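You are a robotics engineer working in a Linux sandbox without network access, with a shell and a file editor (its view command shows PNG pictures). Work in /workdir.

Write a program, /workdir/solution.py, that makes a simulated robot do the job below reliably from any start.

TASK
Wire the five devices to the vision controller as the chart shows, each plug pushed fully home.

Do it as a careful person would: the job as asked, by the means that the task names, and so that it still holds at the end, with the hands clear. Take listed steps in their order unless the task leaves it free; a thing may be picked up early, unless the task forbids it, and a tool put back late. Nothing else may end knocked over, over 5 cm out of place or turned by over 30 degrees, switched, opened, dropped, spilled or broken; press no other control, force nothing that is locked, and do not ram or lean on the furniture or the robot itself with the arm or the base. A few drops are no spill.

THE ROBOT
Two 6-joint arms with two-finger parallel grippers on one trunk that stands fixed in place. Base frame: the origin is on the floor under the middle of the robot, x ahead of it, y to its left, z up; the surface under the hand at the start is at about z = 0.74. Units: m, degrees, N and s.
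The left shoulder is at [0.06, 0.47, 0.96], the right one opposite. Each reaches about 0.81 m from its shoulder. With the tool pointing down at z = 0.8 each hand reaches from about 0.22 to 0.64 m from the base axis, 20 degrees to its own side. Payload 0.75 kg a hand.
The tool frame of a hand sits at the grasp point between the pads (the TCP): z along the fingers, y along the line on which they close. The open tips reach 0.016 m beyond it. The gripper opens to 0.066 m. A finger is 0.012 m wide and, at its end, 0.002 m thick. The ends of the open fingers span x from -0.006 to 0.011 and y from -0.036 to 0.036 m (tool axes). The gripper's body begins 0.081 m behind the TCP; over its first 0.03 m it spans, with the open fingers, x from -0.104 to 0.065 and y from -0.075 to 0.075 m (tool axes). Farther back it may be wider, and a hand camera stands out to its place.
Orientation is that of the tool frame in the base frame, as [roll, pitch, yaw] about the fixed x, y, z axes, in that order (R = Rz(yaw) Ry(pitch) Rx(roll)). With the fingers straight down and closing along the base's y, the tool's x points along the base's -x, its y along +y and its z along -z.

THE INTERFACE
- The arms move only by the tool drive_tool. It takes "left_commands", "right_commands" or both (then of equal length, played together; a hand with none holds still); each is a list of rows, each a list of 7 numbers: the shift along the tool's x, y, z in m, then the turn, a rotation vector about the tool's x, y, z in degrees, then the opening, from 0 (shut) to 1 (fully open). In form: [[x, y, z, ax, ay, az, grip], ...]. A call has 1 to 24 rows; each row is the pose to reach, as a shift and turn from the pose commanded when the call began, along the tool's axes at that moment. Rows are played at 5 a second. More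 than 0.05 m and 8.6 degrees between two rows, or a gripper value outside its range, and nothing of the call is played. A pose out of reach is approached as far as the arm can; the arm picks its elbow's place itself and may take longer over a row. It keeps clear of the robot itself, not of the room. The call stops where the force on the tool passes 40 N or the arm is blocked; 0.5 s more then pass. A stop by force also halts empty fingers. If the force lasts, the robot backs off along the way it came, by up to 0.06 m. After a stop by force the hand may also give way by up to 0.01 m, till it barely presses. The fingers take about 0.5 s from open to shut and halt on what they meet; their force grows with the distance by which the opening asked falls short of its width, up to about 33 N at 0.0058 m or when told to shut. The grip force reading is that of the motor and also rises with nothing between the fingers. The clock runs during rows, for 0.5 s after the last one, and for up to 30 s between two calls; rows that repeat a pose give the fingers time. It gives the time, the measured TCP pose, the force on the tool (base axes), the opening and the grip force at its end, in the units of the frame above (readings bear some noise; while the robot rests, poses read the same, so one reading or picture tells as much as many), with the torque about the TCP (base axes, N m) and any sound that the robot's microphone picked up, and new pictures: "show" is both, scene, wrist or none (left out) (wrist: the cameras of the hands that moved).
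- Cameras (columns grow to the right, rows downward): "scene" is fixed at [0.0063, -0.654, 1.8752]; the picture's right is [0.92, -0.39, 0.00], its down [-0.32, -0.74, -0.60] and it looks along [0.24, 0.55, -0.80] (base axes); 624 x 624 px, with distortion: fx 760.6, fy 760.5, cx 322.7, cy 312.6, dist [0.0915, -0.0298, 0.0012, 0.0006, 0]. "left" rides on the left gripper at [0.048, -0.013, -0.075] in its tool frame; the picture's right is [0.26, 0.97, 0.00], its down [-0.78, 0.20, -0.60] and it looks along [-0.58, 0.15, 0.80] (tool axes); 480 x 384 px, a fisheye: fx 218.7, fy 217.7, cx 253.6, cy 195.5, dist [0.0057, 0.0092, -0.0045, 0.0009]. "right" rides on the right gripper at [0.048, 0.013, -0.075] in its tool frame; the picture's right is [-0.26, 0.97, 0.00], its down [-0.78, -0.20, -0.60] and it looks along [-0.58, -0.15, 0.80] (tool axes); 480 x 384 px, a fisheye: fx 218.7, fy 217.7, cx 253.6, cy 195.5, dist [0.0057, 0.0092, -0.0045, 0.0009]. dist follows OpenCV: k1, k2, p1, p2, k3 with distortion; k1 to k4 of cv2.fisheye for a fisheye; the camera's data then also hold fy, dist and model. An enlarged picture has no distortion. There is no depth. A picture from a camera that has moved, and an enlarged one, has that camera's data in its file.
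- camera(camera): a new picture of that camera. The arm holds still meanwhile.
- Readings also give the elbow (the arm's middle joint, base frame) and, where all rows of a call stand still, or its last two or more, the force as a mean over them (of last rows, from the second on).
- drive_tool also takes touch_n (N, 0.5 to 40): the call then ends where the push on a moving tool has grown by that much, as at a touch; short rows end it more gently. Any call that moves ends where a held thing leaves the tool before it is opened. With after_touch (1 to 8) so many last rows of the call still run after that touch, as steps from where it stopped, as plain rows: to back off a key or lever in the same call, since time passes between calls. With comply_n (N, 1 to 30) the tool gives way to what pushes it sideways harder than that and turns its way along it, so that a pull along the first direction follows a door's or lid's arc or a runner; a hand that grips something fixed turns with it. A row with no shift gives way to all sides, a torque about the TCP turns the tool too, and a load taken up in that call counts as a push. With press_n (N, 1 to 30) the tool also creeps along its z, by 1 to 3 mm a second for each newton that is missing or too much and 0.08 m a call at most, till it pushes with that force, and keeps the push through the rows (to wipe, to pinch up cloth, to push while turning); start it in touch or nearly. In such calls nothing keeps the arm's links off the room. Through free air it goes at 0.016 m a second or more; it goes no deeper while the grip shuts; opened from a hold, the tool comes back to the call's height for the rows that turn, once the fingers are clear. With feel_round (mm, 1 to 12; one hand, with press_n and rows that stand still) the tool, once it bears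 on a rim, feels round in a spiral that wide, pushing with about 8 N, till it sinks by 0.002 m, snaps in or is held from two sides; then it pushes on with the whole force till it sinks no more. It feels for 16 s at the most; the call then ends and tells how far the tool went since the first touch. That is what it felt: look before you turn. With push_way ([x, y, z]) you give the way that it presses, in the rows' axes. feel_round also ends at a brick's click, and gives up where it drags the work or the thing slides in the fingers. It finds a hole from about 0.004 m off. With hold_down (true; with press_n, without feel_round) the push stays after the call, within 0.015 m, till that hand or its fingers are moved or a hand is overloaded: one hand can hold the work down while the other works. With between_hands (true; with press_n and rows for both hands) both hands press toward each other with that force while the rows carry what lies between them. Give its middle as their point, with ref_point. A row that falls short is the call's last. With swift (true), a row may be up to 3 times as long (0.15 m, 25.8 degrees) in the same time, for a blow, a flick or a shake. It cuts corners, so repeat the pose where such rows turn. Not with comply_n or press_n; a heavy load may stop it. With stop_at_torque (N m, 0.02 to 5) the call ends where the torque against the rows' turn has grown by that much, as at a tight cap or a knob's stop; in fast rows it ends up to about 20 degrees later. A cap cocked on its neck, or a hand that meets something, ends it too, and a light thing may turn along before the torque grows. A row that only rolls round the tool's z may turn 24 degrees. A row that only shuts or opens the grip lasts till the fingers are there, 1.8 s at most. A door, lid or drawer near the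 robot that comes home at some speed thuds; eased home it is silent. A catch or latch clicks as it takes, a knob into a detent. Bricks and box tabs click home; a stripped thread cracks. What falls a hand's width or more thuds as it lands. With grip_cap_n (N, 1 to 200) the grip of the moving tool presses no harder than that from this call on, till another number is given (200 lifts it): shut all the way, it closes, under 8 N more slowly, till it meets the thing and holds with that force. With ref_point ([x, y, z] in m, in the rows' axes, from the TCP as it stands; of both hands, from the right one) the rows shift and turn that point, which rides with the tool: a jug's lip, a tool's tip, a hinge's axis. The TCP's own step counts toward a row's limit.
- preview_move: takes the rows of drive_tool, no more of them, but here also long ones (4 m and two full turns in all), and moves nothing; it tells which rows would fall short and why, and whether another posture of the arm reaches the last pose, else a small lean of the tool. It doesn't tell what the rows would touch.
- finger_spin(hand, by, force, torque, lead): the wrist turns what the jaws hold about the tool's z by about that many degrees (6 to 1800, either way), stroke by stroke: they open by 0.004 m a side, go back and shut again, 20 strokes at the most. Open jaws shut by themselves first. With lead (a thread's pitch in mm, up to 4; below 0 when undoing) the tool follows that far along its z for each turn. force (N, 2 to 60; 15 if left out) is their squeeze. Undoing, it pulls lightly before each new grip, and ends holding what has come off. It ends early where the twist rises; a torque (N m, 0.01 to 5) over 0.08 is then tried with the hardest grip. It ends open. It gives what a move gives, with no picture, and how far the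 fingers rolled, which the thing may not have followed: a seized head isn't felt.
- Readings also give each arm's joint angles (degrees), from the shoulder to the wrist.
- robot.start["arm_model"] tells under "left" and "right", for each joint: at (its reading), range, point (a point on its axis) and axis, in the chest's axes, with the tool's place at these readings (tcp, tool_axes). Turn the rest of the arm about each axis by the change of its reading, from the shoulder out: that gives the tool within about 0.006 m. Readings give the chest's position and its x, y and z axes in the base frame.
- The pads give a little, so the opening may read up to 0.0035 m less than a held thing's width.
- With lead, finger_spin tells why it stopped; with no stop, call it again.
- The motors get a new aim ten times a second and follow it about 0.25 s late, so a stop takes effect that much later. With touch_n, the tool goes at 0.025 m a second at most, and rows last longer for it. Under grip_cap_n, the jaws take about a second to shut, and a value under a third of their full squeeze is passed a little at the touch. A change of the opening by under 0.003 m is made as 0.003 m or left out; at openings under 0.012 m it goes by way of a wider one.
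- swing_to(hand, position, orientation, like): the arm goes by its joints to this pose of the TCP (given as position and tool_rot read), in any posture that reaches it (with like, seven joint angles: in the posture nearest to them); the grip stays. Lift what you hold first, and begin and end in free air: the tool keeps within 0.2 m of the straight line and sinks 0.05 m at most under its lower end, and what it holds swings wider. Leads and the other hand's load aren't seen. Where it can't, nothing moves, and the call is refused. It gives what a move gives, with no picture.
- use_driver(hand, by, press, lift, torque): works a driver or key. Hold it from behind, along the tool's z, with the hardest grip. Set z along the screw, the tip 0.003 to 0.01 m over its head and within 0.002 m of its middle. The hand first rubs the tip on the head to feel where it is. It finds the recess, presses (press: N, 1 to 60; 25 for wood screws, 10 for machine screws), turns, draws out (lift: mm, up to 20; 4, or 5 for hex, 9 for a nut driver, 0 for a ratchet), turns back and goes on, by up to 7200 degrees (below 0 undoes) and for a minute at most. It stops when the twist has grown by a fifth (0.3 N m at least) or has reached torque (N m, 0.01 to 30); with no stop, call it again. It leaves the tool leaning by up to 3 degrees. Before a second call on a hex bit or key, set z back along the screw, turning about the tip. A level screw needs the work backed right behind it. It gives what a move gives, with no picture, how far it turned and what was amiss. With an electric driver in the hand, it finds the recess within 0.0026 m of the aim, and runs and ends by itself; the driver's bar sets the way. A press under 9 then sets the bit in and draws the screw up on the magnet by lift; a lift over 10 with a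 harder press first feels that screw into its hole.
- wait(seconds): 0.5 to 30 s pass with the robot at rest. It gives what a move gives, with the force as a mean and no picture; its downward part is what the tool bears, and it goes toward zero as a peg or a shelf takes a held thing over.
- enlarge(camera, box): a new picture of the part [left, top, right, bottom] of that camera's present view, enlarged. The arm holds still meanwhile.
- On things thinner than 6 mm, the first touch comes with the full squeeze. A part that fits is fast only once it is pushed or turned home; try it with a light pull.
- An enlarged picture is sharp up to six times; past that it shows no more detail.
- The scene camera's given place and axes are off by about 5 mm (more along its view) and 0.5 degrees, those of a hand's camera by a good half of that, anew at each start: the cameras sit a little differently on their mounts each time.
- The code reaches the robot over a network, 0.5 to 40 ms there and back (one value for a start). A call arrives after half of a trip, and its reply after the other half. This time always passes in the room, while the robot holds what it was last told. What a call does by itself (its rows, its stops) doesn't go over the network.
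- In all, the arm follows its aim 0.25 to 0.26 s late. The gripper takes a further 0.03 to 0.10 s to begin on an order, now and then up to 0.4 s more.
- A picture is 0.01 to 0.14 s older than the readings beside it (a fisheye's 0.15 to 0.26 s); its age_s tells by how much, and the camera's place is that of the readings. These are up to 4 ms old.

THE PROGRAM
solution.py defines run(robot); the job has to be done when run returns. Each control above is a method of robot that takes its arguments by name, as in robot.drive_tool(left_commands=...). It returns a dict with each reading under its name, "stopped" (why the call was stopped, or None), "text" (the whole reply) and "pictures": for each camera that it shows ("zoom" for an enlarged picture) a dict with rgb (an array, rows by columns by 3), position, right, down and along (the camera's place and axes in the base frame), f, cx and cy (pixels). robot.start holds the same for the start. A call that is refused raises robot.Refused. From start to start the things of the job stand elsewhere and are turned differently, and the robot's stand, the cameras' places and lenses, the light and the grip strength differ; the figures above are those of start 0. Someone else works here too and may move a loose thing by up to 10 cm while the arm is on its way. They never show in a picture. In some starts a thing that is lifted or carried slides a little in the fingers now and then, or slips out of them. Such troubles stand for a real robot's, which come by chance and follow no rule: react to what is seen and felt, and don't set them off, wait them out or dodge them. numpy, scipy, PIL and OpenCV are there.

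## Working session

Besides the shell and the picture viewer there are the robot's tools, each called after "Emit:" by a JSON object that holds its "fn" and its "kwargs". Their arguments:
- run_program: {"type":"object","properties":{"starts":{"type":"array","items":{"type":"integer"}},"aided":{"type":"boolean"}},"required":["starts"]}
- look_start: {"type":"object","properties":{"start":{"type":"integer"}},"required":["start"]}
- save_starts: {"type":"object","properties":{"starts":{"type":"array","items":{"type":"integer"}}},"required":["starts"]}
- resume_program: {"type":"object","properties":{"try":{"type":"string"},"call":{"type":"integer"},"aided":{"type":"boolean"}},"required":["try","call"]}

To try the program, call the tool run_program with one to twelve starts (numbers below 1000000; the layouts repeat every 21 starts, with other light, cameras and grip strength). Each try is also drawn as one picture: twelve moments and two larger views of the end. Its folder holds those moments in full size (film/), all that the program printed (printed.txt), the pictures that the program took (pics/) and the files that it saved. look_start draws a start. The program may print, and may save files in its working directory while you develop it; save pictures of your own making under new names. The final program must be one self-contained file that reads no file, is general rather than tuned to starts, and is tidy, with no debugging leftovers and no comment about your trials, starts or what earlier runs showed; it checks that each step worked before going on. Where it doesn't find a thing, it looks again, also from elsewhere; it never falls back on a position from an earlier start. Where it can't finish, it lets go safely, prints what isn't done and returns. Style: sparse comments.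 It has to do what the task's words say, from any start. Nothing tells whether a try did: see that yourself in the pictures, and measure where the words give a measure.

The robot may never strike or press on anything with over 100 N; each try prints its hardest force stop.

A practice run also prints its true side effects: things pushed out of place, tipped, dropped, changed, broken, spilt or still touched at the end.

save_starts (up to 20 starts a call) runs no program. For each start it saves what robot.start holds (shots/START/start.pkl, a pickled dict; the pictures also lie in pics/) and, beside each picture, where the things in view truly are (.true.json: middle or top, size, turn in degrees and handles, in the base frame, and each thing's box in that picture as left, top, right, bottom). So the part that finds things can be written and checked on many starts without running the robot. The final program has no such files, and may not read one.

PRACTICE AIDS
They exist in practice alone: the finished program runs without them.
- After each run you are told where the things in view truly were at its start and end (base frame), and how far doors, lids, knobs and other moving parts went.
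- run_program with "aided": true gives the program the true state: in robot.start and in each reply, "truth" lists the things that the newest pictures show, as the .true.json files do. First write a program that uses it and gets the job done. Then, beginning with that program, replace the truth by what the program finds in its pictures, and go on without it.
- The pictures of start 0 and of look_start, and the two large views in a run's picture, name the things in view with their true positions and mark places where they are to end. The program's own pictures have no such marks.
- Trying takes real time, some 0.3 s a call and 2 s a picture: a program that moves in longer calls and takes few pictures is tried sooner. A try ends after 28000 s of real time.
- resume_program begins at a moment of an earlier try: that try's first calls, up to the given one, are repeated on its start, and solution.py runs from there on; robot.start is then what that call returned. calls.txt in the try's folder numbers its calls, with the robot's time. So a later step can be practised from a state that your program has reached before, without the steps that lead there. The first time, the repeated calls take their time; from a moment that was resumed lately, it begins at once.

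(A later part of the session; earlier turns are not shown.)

```bash
cd /workdir; cat dev/face.py; cat dev/font.py; cat dev/m.py; cat solution.py
```

```text
import numpy as np, cv2
from cam import *
RES=0.0001
def skew(v): return np.array([[0,-v[2],v[1]],[v[2],0,-v[0]],[-v[1],v[0],0]])
def grid(y,z,ny,nz,res):
    Y,Z=np.meshgrid(y-np.arange(-ny,ny+1)*res,z-np.arange(-nz,nz+1)*res); return np.stack([0*Y,Y,Z],-1)
# groups: name -> (template image at RES, centre z of the template); centred in y
def tsample(T,dy,dz,ny,nz,res,blur):
    img,zc=T; h,w=img.shape
    k=round(max(blur,0.5*RES)/RES*2)/2
    key=(id(img),k)
    if key not in _c: _c[key]=(cv2.GaussianBlur(img,(0,0),k),img)
    G=grid(dy,dz,ny,nz,res)
    return cv2.remap(_c[key][0],((w-1)/2-G[...,1]/RES).astype(np.float32),((h-1)/2-(G[...,2]-zc)/RES).astype(np.float32),cv2.INTER_LINEAR)
_c={}
def gray(p):
    if 'g' not in p: p['g']=p['rgb'].astype(np.float32).mean(2)
    return p['g']
def inside(p,uv,m=2):
    h,w=p['rgb'].shape[:2]; return (uv[...,0]>m)&(uv[...,0]<w-1-m)&(uv[...,1]>m)&(uv[...,1]<h-1-m)
def match(p,pose,T,y0,dy,dz,hy,hz,search,maxpx=0.0009):
    X=np.array([0,y0+dy,dz]); v=(X-pose[0])@pose[1]
    if v[2]<0.55*np.linalg.norm(v) or -pose[0][0]<0.4*np.linalg.norm(v): return None
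    uv=project(p,X+np.array([[0,0,0],[0,1e-3,0],[0,0,1e-3],[0,hy,hz],[0,-hy,hz],[0,hy,-hz],[0,-hy,-hz]]),pose)
    if not inside(p,uv).all(): return None
    px=1e-3/np.sqrt(np.linalg.norm(uv[1]-uv[0])*np.linalg.norm(uv[2]-uv[0]))
    if px>maxpx: return None
    res=max(0.00015,0.6*px); ny,nz,n=int(hy/res),int(hz/res),int(search/res)+2
    t=tsample(T,dy,dz,ny,nz,res,max(0.00012,0.9*px))
    if t.std()<0.04: return None
    im=warp(p,grid(X[1],X[2],ny+n,nz+n,res),pose,gray(p))
    s=cv2.matchTemplate(im,t,cv2.TM_CCOEFF_NORMED); j,i=np.unravel_index(s.argmax(),s.shape)
    if min(i,j)==0 or max(i,j)==2*n: return None
    g=np.array([s[j,i+1]-s[j,i-1],s[j+1,i]-s[j-1,i]])/2; c=(s[j+1,i+1]+s[j-1,i-1]-s[j+1,i-1]-s[j-1,i+1])/4
    H=-np.array([[s[j,i+1]+s[j,i-1]-2*s[j,i],c],[c,s[j+1,i]+s[j-1,i]-2*s[j,i]]])
    if np.linalg.eigvalsh(H)[0]<1e-4: return None
    d=np.clip(np.linalg.solve(H,g),-1,1)+[i-n,j-n]
    Y=X-np.array([0,d[0],d[1]])*res; r=(Y-pose[0])@pose[1]
    return dict(X=X,ray=r/np.linalg.norm(r),score=float(s[j,i]),sig=max(0.00004,0.2*px)*(1+8*(1-s[j,i])),px=px)
def resid(pose,M):
    c,R=pose; X=np.array([m['X'] for m in M]); d=np.array([m['ray'] for m in M])@R.T
    return (c+d*(-c[0]/d[:,:1])-X)[:,1:]/np.array([m['sig'] for m in M])[:,None]
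def bump(pose,d): return pose[0]+d[:3],Rot.from_rotvec(d[3:]).as_matrix()@pose[1]
def solve(pose0,M,sp,sr,scales=(30,10,5,3,2,2,2)):
    d=np.zeros(6); W=np.diag(1/np.array([sp]*3+[sr]*3)**2)
    for sc in scales:
        e=resid(bump(pose0,d),M); w=np.repeat(1/(1+(e**2).sum(1)/sc**2)**(1 if sc>3 else 2),2)
        J=np.stack([(resid(bump(pose0,d+1e-6*k),M)-e).ravel()/1e-6 for k in np.eye(6)],1)
        H=J.T@(J*w[:,None]); d-=np.linalg.solve(H+W,J.T@(w*e.ravel())+W@d)
    return bump(pose0,d),H,np.linalg.norm(e,axis=1)
def patches(name):
    if name=='TITLE': return [(y,-0.024,0.005,0.0038) for y in np.arange(-0.036,0.037,0.008)]
    return [(y,0.0185,0.0045,0.0055) for y in np.arange(-0.015,0.0151,0.006)]+([(0,0,0.0055,0.0055)] if name in('LIGHT','TRIGGER') else [(y,0,0.0045,0.007) for y in(-0.006,0.006)])
def fit(pics,pose,TT,groups,searches=(0.003,0.0012),sp=0.01,sr=0.1):
    p0=pose
    for s in searches:
        M=[]
        for gi,(name,y0) in enumerate(groups):
            for pi,pa in enumerate(patches(name)):
                for p in pics[::-1]:
                    m=match(p,pose,TT[name],y0,*pa,s)
                    if m:
                        if m['score']>0.78: m['g']=gi; M.append(m)
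                        break
        if len(M)<3: return None
        pose,H,e=solve(p0,M,sp,sr,(100,30,10,5,3,2,2,2,2))
    return pose,H,e,M
def coarse(p,pose,TT,groups,reach=0.07):
    # similarity search of the whole label pattern
    res=0.0006; c,R=pose; ax=R@rays_cam(p,np.array([p['rgb'].shape[1]/2,p['rgb'].shape[0]/2])); yc=c[1]-c[0]*ax[1]/ax[0]
    ny,nz=int(0.11/res),int(0.075/res); best=[]
    g=gray(p); k=int(p['f']*0.025)|1; g=np.minimum(cv2.morphologyEx(g,cv2.MORPH_TOPHAT,np.ones((k,k),np.uint8)),90)*(cv2.morphologyEx(g,cv2.MORPH_OPEN,np.ones((k,k),np.uint8))<110)
    G0=grid(0,0,ny,nz,res)
    for sc in np.exp(np.arange(-0.24,0.25,0.04)):
        for a in np.radians(np.arange(-9,10,3)):
            A=sc*Rot.from_rotvec([a,0,0]).as_matrix(); im=warp(p,G0@A.T+[0,yc,0],pose,g.astype(np.float32))+np.random.default_rng(0).random(G0.shape[:2],np.float32)*8
            for name in TT:
                if name=='TITLE': continue
                s=cv2.matchTemplate(im,tsample(TT[name],0,0.0185,35,9,res,0.0005),cv2.TM_CCOEFF_NORMED); j,i=np.unravel_index(s.argmax(),s.shape)
                best.append((s[j,i],name,sc,a,A@G0[j+9,i+35]+[0,yc,0]))
    best.sort(key=lambda b:-b[0]); out=[]
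    for s,name,sc,a,X in best[:8]:
        y0=min((y for n,y in groups if n==name),key=lambda y:abs(y-X[1]))
        if abs(y0-X[1])>reach: continue
        Q=Rot.from_rotvec([-a,0,0]).as_matrix(); out.append((s,(Q@(c-X)/sc+[0,y0,0.0185],Q@R)))
    return out
GLYPHS = {
    'A': '0 60 22 0 37 0 59 60 46 60 41 45 18 45 13 60, 29 10 21 35 38 35',
    'C': '30 -1 44 2 52 9 55 16 44 19 39 12 30 9 19 12 13 21 13 37 18 47 30 51 40 48 45 40 56 44 49 55 30 61 12 56 3 47 0 30 3 14 13 3',
    'D': '0 0 22 0 38 3 49 12 53 30 49 46 39 57 24 60 0 60, 13 10 24 10 35 13 40 22 40 37 35 47 24 50 13 50',
    'E': '0 0 47 0 47 10 13 10 13 25 45 25 45 34 13 34 13 50 49 50 49 60 0 60',
    'G': '31 -1 45 2 54 9 57 15 45 18 40 12 31 9 19 12 13 22 13 37 19 48 31 51 40 49 46 46 46 38 32 38 32 29 58 29 58 51 46 58 30 61 13 56 3 46 0 30 3 14 14 3',
    'H': '0 0 13 0 13 24 39 24 39 0 51 0 51 60 39 60 39 34 13 34 13 60 0 60',
    'I': '0 0 13 0 13 60 0 60',
    'K': '0 0 13 0 13 27 40 0 54 0 29 25 56 60 42 60 20 32 13 38 13 60 0 60',
    'L': '0 0 13 0 13 50 45 50 45 60 0 60',
    'M': '0 0 17 0 31 46 44 0 61 0 61 60 50 60 50 11 35 60 26 60 11 11 11 60 0 60',
    'N': '0 0 14 0 40 45 40 0 51 0 51 60 37 60 11 14 11 60 0 60',
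    'O': '30 -1 47 3 57 13 61 30 57 46 46 57 30 61 14 57 3 46 0 30 3 13 14 3, 30 9 42 13 48 23 48 37 42 47 30 51 19 47 13 37 13 23 19 13',
    'R': '0 0 30 0 43 2 50 9 52 18 49 29 39 35 55 60 41 60 27 37 13 37 13 60 0 60, 13 10 29 10 37 12 39 18 37 25 29 27 13 27',
    'S': '25 -1 41 2 49 14 37 16 33 10 25 8 16 11 14 16 18 21 40 27 49 35 50 46 43 57 25 61 8 57 0 45 12 43 17 50 26 51 35 49 38 43 34 37 11 31 3 23 2 12 10 2',
    'T': '0 0 51 0 51 10 32 10 32 60 19 60 19 10 0 10',
    'V': '0 0 13 0 28 48 44 0 57 0 35 60 22 60',
    'W': '0 0 13 0 23 48 34 0 48 0 59 48 69 0 82 0 67 60 52 60 41 13 30 60 16 60',
}
import sys, cv2, numpy as np
out=sys.argv[1]; n=int(sys.argv[2]); fs=sys.argv[3:]
import os
W=int(os.environ.get('W',480))
ims=[]
for f in fs:
    im=cv2.imread(f); 
    if os.environ.get('ROT'): im=im[::-1,::-1].copy()
    s=W/max(im.shape[:2]); im=cv2.resize(im,None,fx=s,fy=s,interpolation=cv2.INTER_AREA if s<1 else cv2.INTER_CUBIC)
    if os.environ.get('G'): im=(255*(im/255.)**float(os.environ['G'])).astype(np.uint8)
    c=np.zeros((W,W,3),np.uint8); c[:im.shape[0],:im.shape[1]]=im[:W,:W]
    cv2.putText(c,os.path.basename(f)[:-4],(4,14),0,0.5,(0,255,255),1); ims.append(c)
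while len(ims)%n: ims.append(np.zeros((W,W,3),np.uint8))
cv2.imwrite(out,np.vstack([np.hstack(ims[i:i+n]) for i in range(0,len(ims),n)]))
import sys; sys.path.insert(0,'/workdir/dev')
from base import *
from cam import *
def run(robot):
    b=B(robot)
    goj(b,'right',[0.3,-0.35,1.05],tool(0))
    goj(b,'left',[0.3,0.35,1.05],tool(0))
    sc=robot.start['pictures']['scene']; C=np.array(sc['position'])
    h='left' if C[1]>0 else 'right'; s=1 if h=='left' else -1
    P=np.array([0.42,0.10*s,0.90]); v=C-(P+[0,0,0.06]); v/=np.linalg.norm(v)
    z=np.array([0,0,-1.])+v*v[2]; z/=np.linalg.norm(z)
    for y,g in ((v*s,0.25),(np.cross(z,v),0.25),(np.cross(z,v),1.0)):
        R=np.c_[np.cross(y,z),y,z]
        r=b.call('swing_to',hand=h,position=list(P),orientation=list(Rot.from_matrix(R).as_euler('xyz',degrees=True)))
        b.cmd[h]=(P,R); b.go(h,P,g=g,hold=3)
        u,w=project(sc,P-z*0.07); b.zoom('scene',[u-100,w-100,u+100,w+100])
    b.call('swing_to',hand=h,position=[0.3,0.35*s,1.05],orientation=[180,0,180],like=[26,-17,0,110,0,87,26]); b.cmd[h]=(np.array([0.3,0.35*s,1.05]),tool(0))
    c=[t for t in robot.start['truth'] if 'chart' in t['name']]
    cy=c[0]['centre'][1] if c else 0
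    rng=np.random.default_rng(1)
    for h,ys in (('left',np.arange(cy+0.39,0.04,-0.04)),('right',np.arange(-0.04,cy-0.37,-0.04))):
        s=1 if h=='left' else -1
        for y in ys:
            while True:
                p=np.array([rng.uniform(0.40,0.48),y,rng.uniform(0.83,0.87)]); R=tool(rng.uniform(25,50),rng.uniform(-20,20)-s*10)
                q=ik(h,p,R)
                if q is not None and q[4]>0.2 and abs(q[5])<2.8 and abs(q[3])<2.5: break
            goj(b,h,p,R,hold=3); pic=b.cam(h)['pictures'][h]
            b.zoom(h,[150,60,350,260]); b.zoom(h,[190,100,310,220])
        goj(b,h,[0.3,0.35*s,1.05],tool(0))
    b.save()
```

View /workdir/start0/pics/000_scene.png

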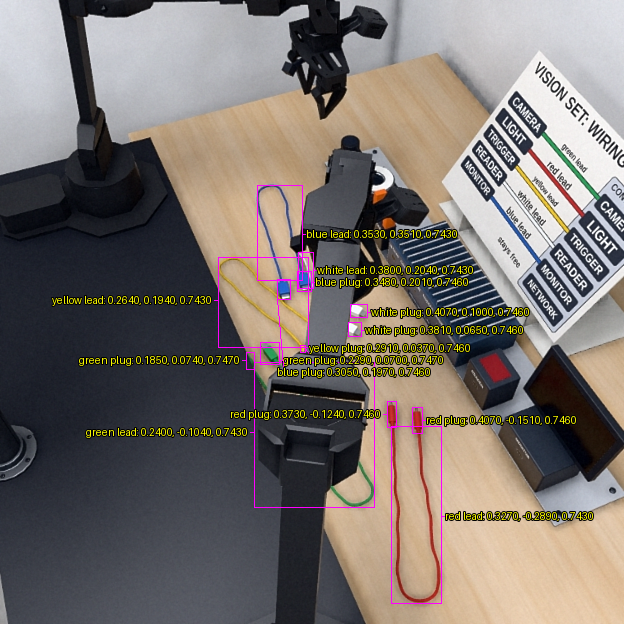

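```bash
cd /workdir; cat dev/ba2.py dev/fitall.py dev/vec2.py; ls runs/006_start0/pics; cat shots/0/pics/*scene.true.json | head -c 4000
```

```text
import sys; sys.path.insert(0,'dev')
import pickle
from face import *
import face
from fitall import groups
from scipy.optimize import least_squares
from scipy.sparse import lil_matrix
np.set_printoptions(precision=2,suppress=True,linewidth=200)
TT=pickle.load(open('dev/tpl0.pkl','rb')); V=pickle.load(open('dev/views.pkl','rb'))
V=[v for v in V if not(v['run']=='004_start5' and v['h']=='right' and v['pose'][0][1]>-0.09 and v['rd']['right_position'][1]<-0.1)]
names=list(TT)
for it in range(3):
    for v in V:
        f=fit(v['pics'],v['pose'],TT,groups,(0.0025,0.0012) if it==0 else (0.0012,),0.02,0.2); v['pose']=f[0]; v['M']=[m for m,e in zip(f[3],f[2]) if e<(12 if it==0 else 4)]
    G=len(groups); n=len(V)
    # per group dy,dz,dx; per template 2x2 affine
    def model(x,m):
        g=m['g']; name,y0=groups[g]; A=np.eye(2)+x[3*G+4*names.index(name):][:4].reshape(2,2)
        return np.r_[x[3*g+2],np.array([y0,0])+x[3*g:3*g+2]+A@(m['X'][1:]-[y0,0])]
    N=3*G+4*len(names); x=np.zeros(N)
    for _ in range(5):
        H=np.zeros((N+6*n,)*2); gr=np.zeros(N+6*n); ee=[]
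        for a,v in enumerate(V):
            def res(x,pose):
                c,R=pose; X=np.array([model(x,m) for m in v['M']]); d=np.array([m['ray'] for m in v['M']])@R.T
                return ((c+d*((X[:,:1]-c[0])/d[:,:1])-X)[:,1:]/np.array([m['sig'] for m in v['M']])[:,None]).ravel()
            e=res(x,v['pose']); w=1/(1+(e/1.0)**2); ee+=list(e)
            gs={m['g'] for m in v['M']}; idx=[3*g+k for g in gs for k in range(3)]+[3*G+4*names.index(nm)+k for nm in {groups[g][0] for g in gs} for k in range(4)]
            J=[(res(x+1e-6*np.eye(N)[i],v['pose'])-e)/1e-6 for i in idx]+[(res(x,bump(v['pose'],1e-6*k))-e)/1e-6 for k in np.eye(6)]
            J=np.array(J).T; idx+=list(range(N+6*a,N+6*a+6)); H[np.ix_(idx,idx)]+=J.T@(J*w[:,None]); gr[idx]+=J.T@(w*e)
        pr=np.r_[np.tile([1e4,1e4,1e12 if it!=1 else 1e4],G),np.full(4*len(names),1e2)]
        for g in range(3,9): pr[3*g+2]=1e12
        for g in (4,7): pr[3*g]=pr[3*g+1]=1e12
        H[:N,:N]+=np.diag(pr); gr[:N]+=pr*x; H[N:,N:]+=np.eye(6*n)*10
        d=-np.linalg.solve(H,gr); x+=d[:N]
        for a,v in enumerate(V): v['pose']=bump(v['pose'],d[N+6*a:N+6*a+6])
    print('rms',np.median(np.abs(ee))); print(1000*x[:3*G].reshape(-1,3).T); print(100*x[3*G:].reshape(-1,4).T)
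    groups=[(nm,(y+x[3*g]) if (g<3 or g in(9,10)) else y) for g,(nm,y) in enumerate(groups)]
    if it==1:
        for v in V: v['pose']=fit(v['pics'],v['pose'],TT,groups,(0.0012,),0.02,0.2)[0]
    for name in names:
        img,zc=TT[name]; ny,nz=(img.shape[1]-1)//2,(img.shape[0]-1)//2; S=0; W=0
        for v in V:
            for g,(nm,y0) in enumerate(groups):
                ms=[m for m in v['M'] if m['g']==g]
                if nm!=name or len(ms)<4: continue
                for p in v['pics'][1:]:
                    P=grid(y0,zc,ny,nz,RES); uv=project(p,P,v['pose']); px=RES/np.sqrt(np.linalg.norm(uv[nz,ny+1]-uv[nz,ny])*np.linalg.norm(uv[nz+1,ny]-uv[nz,ny]))
                    if px>0.00045: continue
                    im=warp(p,P,v['pose'],gray(p)); bg=cv2.morphologyEx(cv2.GaussianBlur(im,(0,0),2),cv2.MORPH_OPEN,np.ones((35,35),np.uint8)); im=im-bg; ok=inside(p,uv).astype(np.float32)
                    k=(im*img*ok).sum()/((img*img*ok).sum()+1e-3)
                    if k<20: continue
                    im/=k; bad=cv2.GaussianBlur(np.abs(cv2.GaussianBlur(im-img,(0,0),4)),(0,0),15)
                    w=ok*np.exp(-(bad/0.05)**2)/(px/0.0002)**4; S=S+w*im; W=W+w
        im=S/(W+1e-9); im=np.clip((im-0.03)/(np.percentile(im,98)-0.03),0,1).astype(np.float32)
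        if name!='TITLE': im[:25]=0
        TT[name]=(im,zc)
    print([(a,round(b,5)) for a,b in groups])
for v in V:
    for p in v['pics']: p.pop('g',None)
pickle.dump((TT,groups),open('dev/tpl1.pkl','wb')); pickle.dump(V,open('dev/views2.pkl','wb'))
cv2.imwrite('view/a.png',(255*np.vstack([np.hstack([TT[k][0] for k in list(TT)[:3]]),np.hstack([TT[k][0] for k in list(TT)[3:6]]),np.pad(TT['TITLE'][0],((0,0),(0,1353-861)))])).astype(np.uint8))
import sys; sys.path.insert(0,'dev')
import pickle
from face import *
np.set_printoptions(precision=2,suppress=True,linewidth=200)
TT=pickle.load(open('dev/tpl0.pkl','rb'))
groups=[('CAMERA',0.384),('LIGHT',0.2867),('TRIGGER',0.1923),('NETWORK',0.1125),('CAMERA',0.0675),('LIGHT',0.0225),('TRIGGER',-0.0225),('READER',-0.0675),('MONITOR',-0.1125),('READER',-0.2),('MONITOR',-0.341),('TITLE',0.0)]
def views(run):
    L=pickle.load(open(f'runs/{run}/log.pkl','rb')); V=[]
    for i,(n,k,r) in enumerate(L):
        if n=='camera' and k['camera']!='scene':
            pics=[r['pictures'][k['camera']]]; j=i+1
            while j<len(L) and L[j][0]=='enlarge': pics.append(L[j][2]['pictures']['zoom']); j+=1
            rd=[x[2] for x in L[:i] if 'left_position' in x[2]][-1]
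            V.append(dict(run=run,h=k['camera'],pics=pics,rd={a:b for a,b in rd.items() if a not in('pictures','truth')},cmd=k['cmd'][k['camera']]))
    return V
if __name__=='__main__':
  out=[]
  for run,O in (('005_start0',(0.52,0.053)),('008_start11',(0.53,0.0)),('004_start1',(0.52,0.06)),('004_start2',(0.53,0.0)),('004_start3',(0.54,-0.03)),('004_start4',(0.54,-0.07)),('004_start5',(0.52,-0.07)),('004_start6',(0.53,-0.04))):
    for v in views(run):
        p=v['pics'][1]; pose=(np.array(p['position'])-[O[0],O[1],0.78],axes(p)); best=None
        for s,h in coarse(p,pose,TT,groups,0.1)[:5]:
            f=fit(v['pics'][:2],h,TT,groups,(0.005,0.003,0.0012),0.02,0.2)
            if f and (best is None or (f[2]<3).sum()>(best[2]<3).sum()): best=f
            if best and (best[2]<3).sum()>14: break
        if best is None or (best[2]<3).sum()<7: print(run,v['h'],'fail'); continue
        v['pose']=best[0]; out.append(v)
        print(run,v['h'][0],(best[2]<3).sum(),len(best[2]),np.median(best[2]).round(2),1000*(best[0][0]-pose[0]),Rot.from_matrix(best[0][1]@pose[1].T).as_rotvec(degrees=True),sorted({m['g'] for m in best[3]}))
  for v in out:
      for p in v['pics']: p.pop('g',None)
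  pickle.dump(out,open('dev/views.pkl','wb'))
import sys; sys.path.insert(0,'dev')
import pickle
from face import *
from font import GLYPHS
from scipy.optimize import least_squares
np.set_printoptions(precision=2,suppress=True,linewidth=200)
TT,groups=pickle.load(open('dev/tpl1.pkl','rb'))
GP={c:[np.array(p.split(),float).reshape(-1,2) for p in s.split(',')] for c,s in GLYPHS.items()}
def draw(shape,zc,word,cap,wide,z,xs,S=4):
    h,w=shape; im=np.zeros((h*S,w*S),np.uint8)
    for c,x in zip(word,xs):
        ps=[np.round((((np.c_[x+p[:,0]*wide/60,(p[:,1]-30)*cap/60-(z-zc*1000)])/(RES*1000)+[(w-1)/2,(h-1)/2]+0.5)*S-0.5)*16).astype(np.int32) for p in GP[c]]
        cv2.fillPoly(im,ps,255,cv2.LINE_8,4)
    return cv2.resize(im.astype(np.float32)/255,(w,h),interpolation=cv2.INTER_AREA)
def outline(shape,zc,kind,p):
    h,w=shape; X,Z=np.meshgrid((np.arange(w)-(w-1)/2)*RES*1000-p[0],zc*1000-(np.arange(h)-(h-1)/2)*RES*1000-p[1])
    d=np.hypot(X,Z)-p[2] if kind=='o' else np.maximum(abs(X)-p[2],abs(Z)-p[3])
    return p[4]*np.exp(-0.5*(d/p[5])**2)
INIT={'NETWORK':(7,5),'CAMERA':(7,5),'LIGHT':(3.7,3.7),'TRIGGER':(2.8,2.8),'READER':(7.2,3.3),'MONITOR':(8.2,3.3)}
out={}; ims=[]
for name,(img,zc) in TT.items():
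    word='VISIONCONTROLLER' if name=='TITLE' else name; h,w=img.shape; o=np.zeros(6)
    if name!='TITLE':
        kind='o' if name in('LIGHT','TRIGGER') else 'r'
        o=least_squares(lambda p:(outline(img.shape,zc,kind,p)-img)[180:].ravel(),[0,0,*INIT[name],0.6,0.3]).x; print(name,'outline',o)
    m=img.copy(); m[:12]=0; m[150:]=0; cols=np.where((m>0.5).any(0))[0]; rows=np.where((m>0.5).sum(1)>15)[0]
    cap=(rows[-1]-rows[0])*0.1; z=zc*1000-((rows[0]+rows[-1])/2-(h-1)/2)*0.1
    ws=np.array([GP[c][0][:,0].max() for c in word])*cap/60; gaps=np.ones(len(word)); 
    if name=='TITLE': gaps[5]=4
    if name=='NETWORK': gaps[2]=0.2; gaps[3]=0.5; gaps[1]=0.6
    gaps*=((cols[-1]-cols[0])*0.1-ws.sum())/gaps[:-1].sum(); xs=(cols[0]-(w-1)/2)*0.1+np.r_[0,np.cumsum(ws+gaps)[:-1]]
    x=np.r_[cap,cap,z,xs]
    for b in (6,3,1.5):
        t=cv2.GaussianBlur(m,(0,0),b); f=lambda x:(cv2.GaussianBlur(draw(img.shape,zc,word,x[0],x[1],x[2],x[3:]),(0,0),np.hypot(b,1.3))-t)[:150].ravel()
        for _ in range(5):
            e=f(x); J=np.array([(f(x+0.08*k)-f(x-0.08*k))/0.16 for k in np.eye(len(x))]).T; x=x-np.linalg.lstsq(J,e,rcond=None)[0]
    print(name,x[:2],x[2]-o[1],x[3:]-o[0],np.abs(e).max().round(2))
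    out[name]=dict(word=word,cap=x[0],wide=x[1],z=x[2]-o[1],xs=x[3:]-o[0],o=o[2:4])
    ims.append(np.pad(np.dstack([m,draw(img.shape,zc,word,x[0],x[1],x[2],x[3:]),m])[10:140],((0,0),(0,861-w),(0,0))))
pickle.dump(out,open('dev/words0.pkl','wb'))
cv2.imwrite('view/a.png',(255*np.vstack(ims)).astype(np.uint8))
000_left.json
000_left.png
000_right.json
000_right.png
000_scene.json
000_scene.png
005_left.json
005_left.png
006_zoom.json
006_zoom.png
008_left.json
008_left.png
009_zoom.json
009_zoom.png
012_left.json
012_left.png
013_zoom.json
013_zoom.png
015_left.json
015_left.png
016_zoom.json
016_zoom.png
019_left.json
019_left.png
020_zoom.json
020_zoom.png
022_left.json
022_left.png
023_zoom.json
023_zoom.png
026_left.json
026_left.png
027_zoom.json
027_zoom.png
029_left.json
029_left.png
030_zoom.json
030_zoom.png
033_left.json
033_left.png
034_zoom.json
034_zoom.png
038_left.json
038_left.png
039_zoom.json
039_zoom.png
041_left.json
041_left.png
042_zoom.json
042_zoom.png
044_left.json
044_left.png
045_zoom.json
045_zoom.png
048_left.json
048_left.png
049_zoom.json
049_zoom.png
053_right.json
053_right.png
054_zoom.json
054_zoom.png
056_right.json
056_right.png
057_zoom.json
057_zoom.png
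059_right.json
059_right.png
060_zoom.json
060_zoom.png
062_right.json
062_right.png
063_zoom.json
063_zoom.png
066_right.json
066_right.png
067_zoom.json
067_zoom.png
069_right.json
069_right.png
070_zoom.json
070_zoom.png
074_right.json
074_right.png
075_zoom.json
075_zoom.png
077_right.json
077_right.png
078_zoom.json
078_zoom.png
081_right.json
081_right.png
082_zoom.json
082_zoom.png
084_right.json
084_right.png
085_zoom.json
085_zoom.png
{"time_s": 0.0, "things": [{"name": "green lead", "centre": [0.24, -0.104, 0.743], "corners": [[0.283, -0.237, 0.742], [0.233, 0.048, 0.747], [0.189, 0.052, 0.747], [0.244, -0.238, 0.742]], "top_z": 0.747, "box": [254, 362, 374, 507]}, {"name": "green plug", "centre": [0.185, 0.074, 0.747], "size": [0.015, 0.014, 0.049], "yaw": 11.0, "tilt": 90, "foot_top_z": [0.74, 0.754], "box": [246, 352, 254, 369]}, {"name": "green plug", "centre": [0.229, 0.07, 0.747], "size": [0.015, 0.014, 0.049], "yaw": 11.0, "tilt": 90, "foot_top_z": [0.74, 0.754], "box": [260, 342, 279, 364]}, {"name": "red lead", "centre": [0.327, -0.289, 0.743], "corners": [[0.399, -0.171, 0.746], [0.365, -0.144, 0.746], [0.26, -0.391, 0.742], [0.3, -0.408, 0.742]], "top_z": 0.747, "box": [391, 426, 441, 603]}, {"name": "red plug", "centre": [0.373, -0.124, 0.746], "size": [0.013, 0.013, 0.048], "yaw": -23.0, "tilt": 90, "foot_top_z": [0.74, 0.753], "box": [387, 401, 396, 427]}, {"name": "red plug", "centre": [0.407, -0.151, 0.746], "size": [0.013, 0.013, 0.048], "yaw": -23.0, "tilt": 90, "foot_top_z": [0.74, 0.753], "box": [412, 407, 422, 433]}, {"name": "yellow lead", "centre": [0.264, 0.194, 0.743], "corners": [[0.326, 0.08, 0.746], [0.247, 0.309, 0.742], [0.212, 0.3, 0.742], [0.287, 0.061, 0.746]], "top_z": 0.747, "box": [218, 257, 308, 347]}, {"name": "yellow plug",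 "centre": [0.291, 0.037, 0.746], "size": [0.013, 0.013, 0.052], "yaw": -170.0, "tilt": 90, "foot_top_z": [0.74, 0.753], "box": [300, 345, 305, 352]}, {"name": "yellow plug", "centre": [0.33, 0.057, 0.746], "size": [0.013, 0.013, 0.052], "yaw": -170.0, "tilt": 90, "foot_top_z": [0.74, 0.753]}, {"name": "white lead", "centre": [0.38, 0.204, 0.743], "corners": [[0.412, 0.297, 0.742], [0.379, 0.298, 0.742], [0.369, 0.082, 0.746], [0.369, 0.082, 0.746]], "top_z": 0.746, "box": [298, 252, 313, 288]}, {"name": "white plug", "centre": [0.381, 0.065, 0.746], "size": [0.018, 0.012, 0.045], "yaw": -143.0, "tilt": 90, "foot_top_z": [0.74, 0.752], "box": [348, 322, 361, 336]}, {"name": "white plug", "centre": [0.407, 0.1, 0.746], "size": [0.018, 0.012, 0.045], "yaw": -143.0, "tilt": 90, "foot_top_z": [0.74, 0.752], "box": [350, 304, 367, 317]}, {"name": "blue lead", "centre": [0.353, 0.351, 0.743], "corners": [[0.396, 0.461, 0.742], [0.358, 0.468, 0.742], [0.308, 0.217, 0.746], [0.352, 0.221, 0.746]], "top_z": 0.746, "box": [257, 185, 302, 280]}, {"name": "blue plug", "centre": [0.305, 0.197, 0.746], "size": [0.021, 0.012, 0.045], "yaw": 170.0, "tilt": 90, "foot_top_z": [0.74, 0.752], "box": [277, 279, 290, 299]}, {"name": "blue plug", "centre": [0.348, 0.201, 0.746], "size": [0.021, 0.012, 0.045], "yaw": 170.0, "tilt": 90, "foot_top_z": [0.74, 0.752], "box": [297, 271, 311, 291]}]}
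```

```bash
cd /workdir; P=runs/006_start0/pics; ROT=1 W=400 python3 dev/m.py view/a.png 4 $P/005_left.png $P/006_zoom.png $P/009_zoom.png $P/013_zoom.png $P/016_zoom.png $P/020_zoom.png $P/023_zoom.png $P/027_zoom.png $P/030_zoom.png $P/034_zoom.png $P/054_zoom.png $P/057_zoom.png $P/060_zoom.png $P/063_zoom.png $P/075_zoom.png $P/085_zoom.png; ls runs/005_start0/pics | head -40
```

```text
000_left.json
000_left.png
000_right.json
000_right.png
000_scene.json
000_scene.png
002_scene.json
002_scene.png
004_left.json
004_left.png
005_zoom.json
005_zoom.png
006_zoom.json
006_zoom.png
008_left.json
008_left.png
009_zoom.json
009_zoom.png
010_zoom.json
010_zoom.png
013_left.json
013_left.png
014_zoom.json
014_zoom.png
015_zoom.json
015_zoom.png
017_left.json
017_left.png
018_zoom.json
018_zoom.png
019_zoom.json
019_zoom.png
021_left.json
021_left.png
022_zoom.json
022_zoom.png
023_zoom.json
023_zoom.png
025_left.json
025_left.png
```

View /workdir/view/a.png

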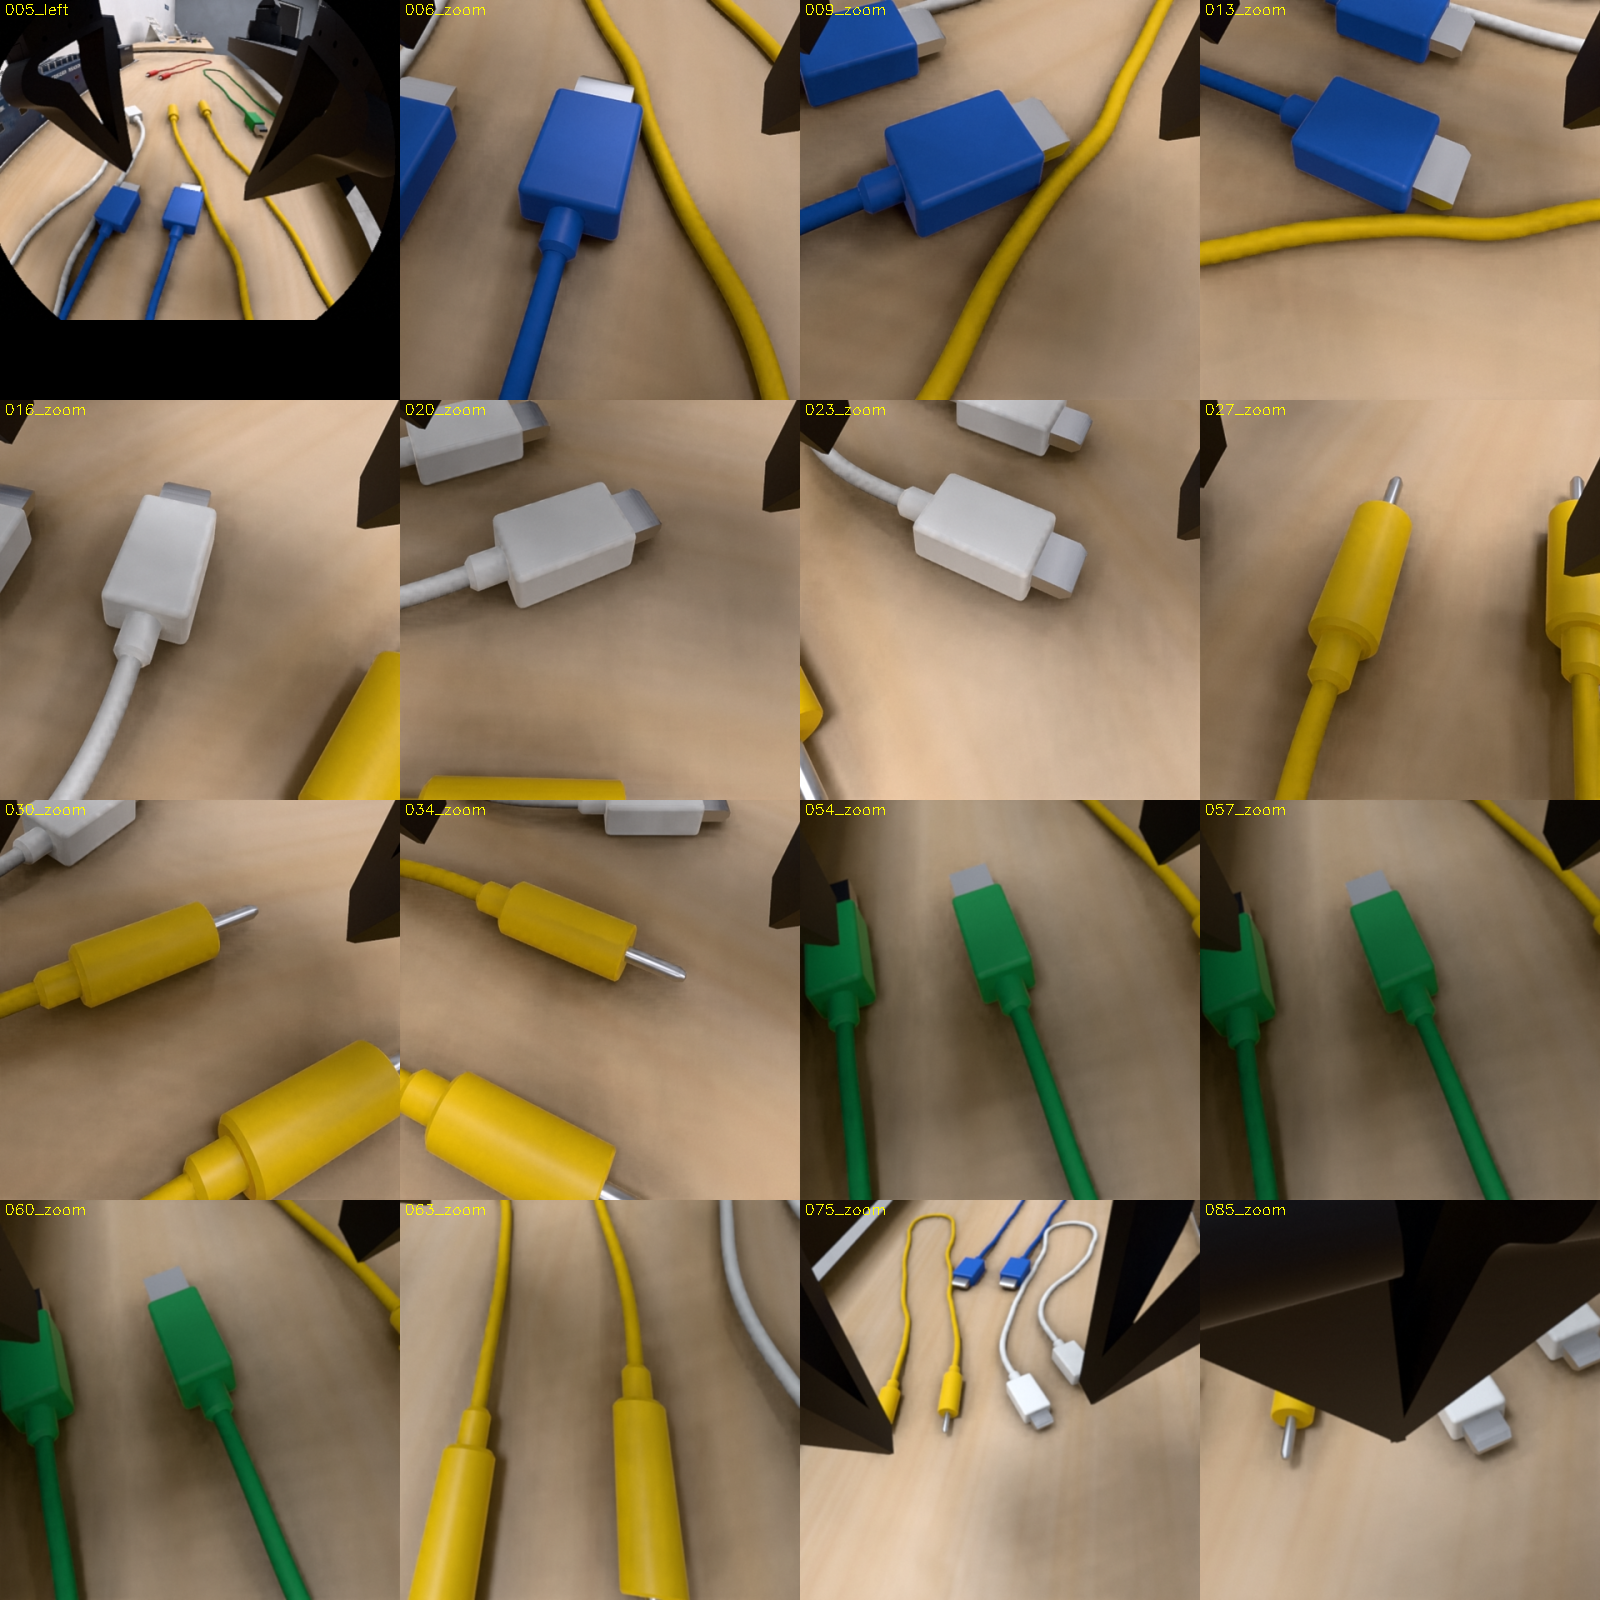

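```bash
cd /workdir; P=runs/005_start0/pics; ROT=1 W=400 python3 dev/m.py view/a.png 4 $P/004_left.png $P/005_zoom.png $P/008_left.png $P/009_zoom.png $P/013_left.png $P/014_zoom.png $P/021_left.png $P/022_zoom.png $(ls $P/*right.png | sed -n '2p;4p;5p;6p'); ls $P | grep png | tr '\n' ' '
```

```text
000_left.png 000_right.png 000_scene.png 002_scene.png 004_left.png 005_zoom.png 006_zoom.png 008_left.png 009_zoom.png 010_zoom.png 013_left.png 014_zoom.png 015_zoom.png 017_left.png 018_zoom.png 019_zoom.png 021_left.png 022_zoom.png 023_zoom.png 025_left.png 026_zoom.png 027_zoom.png 030_left.png 031_zoom.png 032_zoom.png 034_left.png 035_zoom.png 036_zoom.png 038_left.png 039_zoom.png 040_zoom.png 042_left.png 043_zoom.png 044_zoom.png 047_left.png 048_zoom.png 049_zoom.png 051_left.png 052_zoom.png 053_zoom.png 055_left.png 056_zoom.png 057_zoom.png 059_left.png 060_zoom.png 061_zoom.png 065_right.png 066_zoom.png 067_zoom.png 070_right.png 071_zoom.png 072_zoom.png 074_right.png 075_zoom.png 076_zoom.png 078_right.png 079_zoom.png 080_zoom.png 083_right.png 084_zoom.png 085_zoom.png 087_right.png 088_zoom.png 089_zoom.png 091_right.png 092_zoom.png 093_zoom.png 096_right.png 097_zoom.png 098_zoom.png 100_right.png 101_zoom.png 102_zoom.png 104_right.png 105_zoom.png 106_zoom.png 109_right.png 110_zoom.png 111_zoom.png 113_right.png 114_zoom.png 115_zoom.png 
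```

View /workdir/view/a.png

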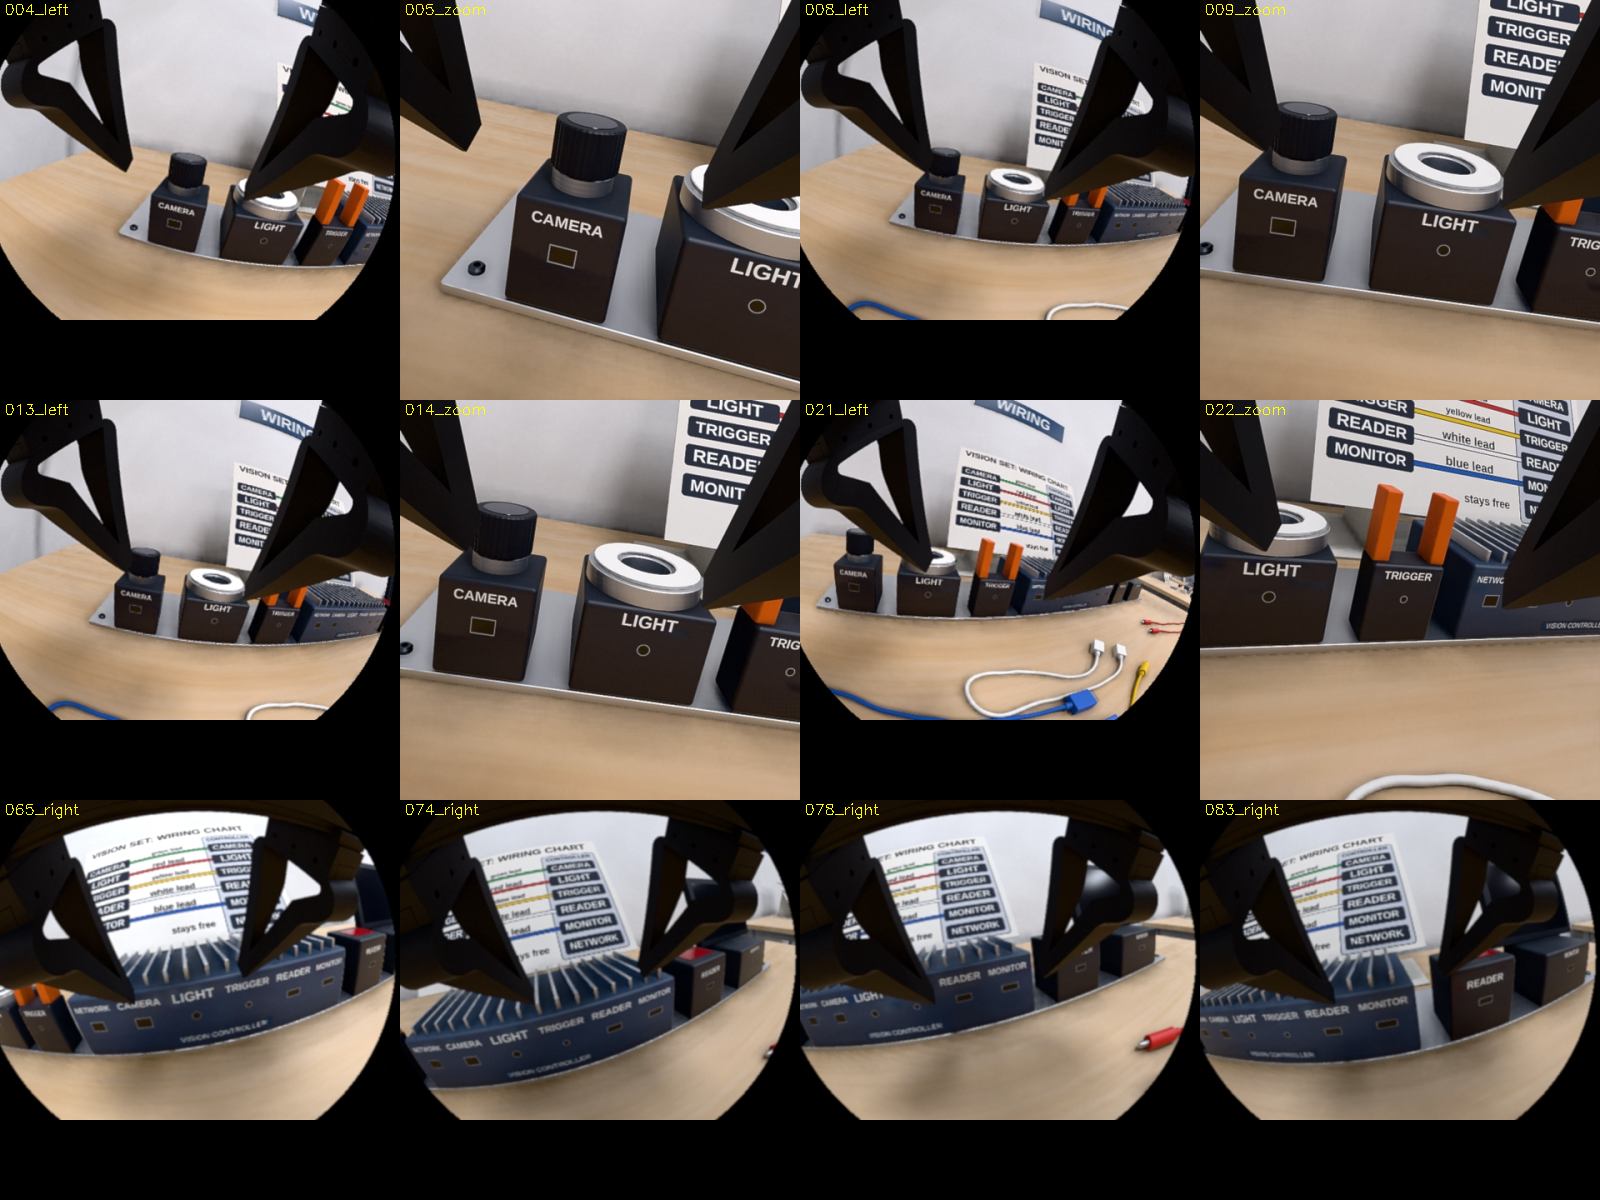

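View /workdir/runs/005_start0/pics/002_scene.png

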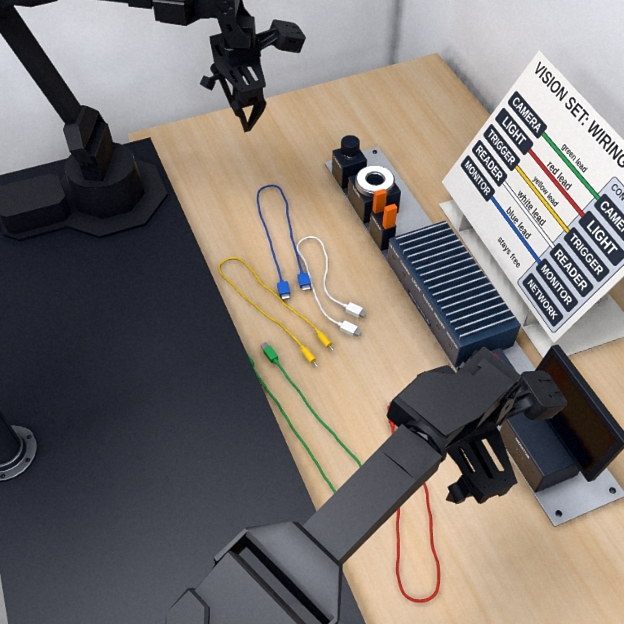

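```bash
mkdir -p /workdir/src; cd /workdir; python3 - <<'E'
import pickle,numpy as np
np.set_printoptions(precision=2,suppress=True,linewidth=200)
W=pickle.load(open('dev/words0.pkl','rb'))
for k,v in W.items(): print(k,v)
print(pickle.load(open('dev/tpl1.pkl','rb'))[1])
V=pickle.load(open('dev/views2.pkl','rb'))
from collections import Counter
print(Counter((v['run'],v['h']) for v in V))
print(V[0]['rd'].keys()); print({k:v for k,v in V[0]['pics'][0].items() if k!='rgb'}); print({k:v for k,v in V[0]['pics'][1].items() if k!='rgb'}); print(V[0]['rd']['text'])
E
```

```text
NETWORK {'word': 'NETWORK', 'cap': np.float64(5.074287745135371), 'wide': np.float64(5.053135805262719), 'z': np.float64(18.694663840296585), 'xs': array([-18.7 , -13.41,  -8.87,  -4.54,   2.74,   8.55,  13.83]), 'o': array([7., 5.])}
CAMERA {'word': 'CAMERA', 'cap': np.float64(5.836757065413986), 'wide': np.float64(5.91994060369907), 'z': np.float64(18.6844313407867), 'xs': array([-18.51, -12.55,  -6.05,   1.12,   6.74,  12.49]), 'o': array([7., 5.])}
LIGHT {'word': 'LIGHT', 'cap': np.float64(7.787172861467116), 'wide': np.float64(7.847046749852598), 'z': np.float64(18.577288561801232), 'xs': array([-16.28,  -9.46,  -6.51,   2.45,  10.05]), 'o': array([3.67, 3.7 ])}
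TRIGGER {'word': 'TRIGGER', 'cap': np.float64(5.838075410353486), 'wide': np.float64(5.891506545169978), 'z': np.float64(18.74337294223748), 'xs': array([-19.01, -13.4 ,  -7.42,  -5.26,   1.23,   7.91,  13.55]), 'o': array([2.67, 2.8 ])}
READER {'word': 'READER', 'cap': np.float64(6.144438681821339), 'wide': np.float64(6.209188671829179), 'z': np.float64(18.860174665271128), 'xs': array([-18.31, -11.85,  -6.45,   0.47,   6.77,  12.75]), 'o': array([7.16, 3.27])}
MONITOR {'word': 'MONITOR', 'cap': np.float64(5.626780210714788), 'wide': np.float64(5.5785744698776405), 'z': np.float64(18.526682468026817), 'xs': array([-18.35, -11.91,  -5.35,   0.48,   2.25,   7.25,  13.62]), 'o': array([8.18, 3.2 ])}
TITLE {'word': 'VISIONCONTROLLER', 'cap': np.float64(5.373413779307157), 'wide': np.float64(5.327229562251887), 'z': np.float64(-24.274900232099753), 'xs': array([-40.56, -34.97, -33.1 , -27.82, -25.89, -19.75, -12.35,  -6.94,  -0.82,   4.33,   9.42,  14.63,  20.75,  25.41,  30.07,  35.17]), 'o': array([0., 0.])}
[('CAMERA', np.float64(0.3835935307046999)), ('LIGHT', np.float64(0.2863634712887831)), ('TRIGGER', np.float64(0.19222468736736872)), ('NETWORK', 0.1125), ('CAMERA', 0.0675), ('LIGHT', 0.0225), ('TRIGGER', -0.0225), ('READER', -0.0675), ('MONITOR', -0.1125), ('READER', np.float64(-0.19970553601240124)), ('MONITOR', np.float64(-0.33796555906822195)), ('TITLE', 0.0)]
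Counter({('005_start0', 'right'): 12, ('005_start0', 'left'): 10, ('008_start11', 'left'): 9, ('008_start11', 'right'): 8, ('004_start1', 'left'): 2, ('004_start1', 'right'): 2, ('004_start2', 'left'): 2, ('004_start3', 'left'): 2, ('004_start3', 'right'): 2, ('004_start4', 'left'): 2, ('004_start4', 'right'): 2, ('004_start5', 'left'): 2, ('004_start6', 'left'): 2, ('004_start6', 'right'): 2, ('004_start2', 'right'): 1, ('004_start5', 'right'): 1})
dict_keys(['stopped', 'text', 'time', 'left_position', 'left_tool_rot', 'left_contact_force', 'left_wrist_torque', 'left_width', 'left_gripper_force', 'left_joint angles', 'left_elbow', 'left hand out of reach, approached as far as the arm can', 'right_position', 'right_tool_rot', 'right_contact_force', 'right_wrist_torque', 'right_width', 'right_gripper_force', 'right_joint angles', 'right_elbow', "left joints allow a turn about the tool's z of", 'chest position', 'chest axes'])
{'position': array([0.37, 0.41, 0.9 ]), 'right': array([-0.2 ,  0.97, -0.17]), 'down': array([0.23, 0.21, 0.95]), 'along': array([ 0.95,  0.15, -0.26]), 'f': 218.7, 'cx': 253.6, 'cy': 195.5, 'fy': 217.7, 'dist': array([ 0.01,  0.01, -0.  ,  0.  ]), 'model': 'fisheye', 'age_s': 0.196}
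{'position': array([0.37, 0.41, 0.9 ]), 'right': array([-0.2 ,  0.97, -0.17]), 'down': array([0.23, 0.21, 0.95]), 'along': array([ 0.95,  0.15, -0.26]), 'f': 419.7, 'cx': 250.1, 'cy': 334.8, 'age_s': 0.196}
time: 7.2
left_position: [0.4513, 0.4243, 0.8714]
left_tool_rot: [-179.6, 38.9, -179.8]
left_contact_force: [0.0, -0.3, 1.1]
left_wrist_torque: [0.08, 0.01, 0.08]
left_width: 0.0659
left_gripper_force: 0.1
left_joint angles: [9.5, 3.2, 0.0, 136.7, -74.1, 5.9, 81.6]
left_elbow: [0.135, 0.4571, 1.2562]
left hand out of reach, approached as far as the arm can: row 9 (row 9: the arm can't take that pose from this posture; short by 0.014 m and 2.0 degrees)
right_position: [0.2998, -0.3493, 1.0484]
right_tool_rot: [179.7, -0.5, -180.0]
right_contact_force: [3.9, 2.6, 1.6]
right_wrist_torque: [-0.08, 0.1, -0.06]
right_width: 0.0659
right_gripper_force: 0.0
right_joint angles: [26.3, -16.8, 0.0, 109.9, 0.5, 87.3, 26.3]
right_elbow: [0.0329, -0.483, 1.2641]
left joints allow a turn about the tool's z of: [260.0, -100.0]
chest position: [0.0001, 0.0001, 0.9599]
chest axes: [[1.0, 0.0, 0.0], [0.0, 1.0, 0.0], [0.0, 0.0, 1.0]]
```

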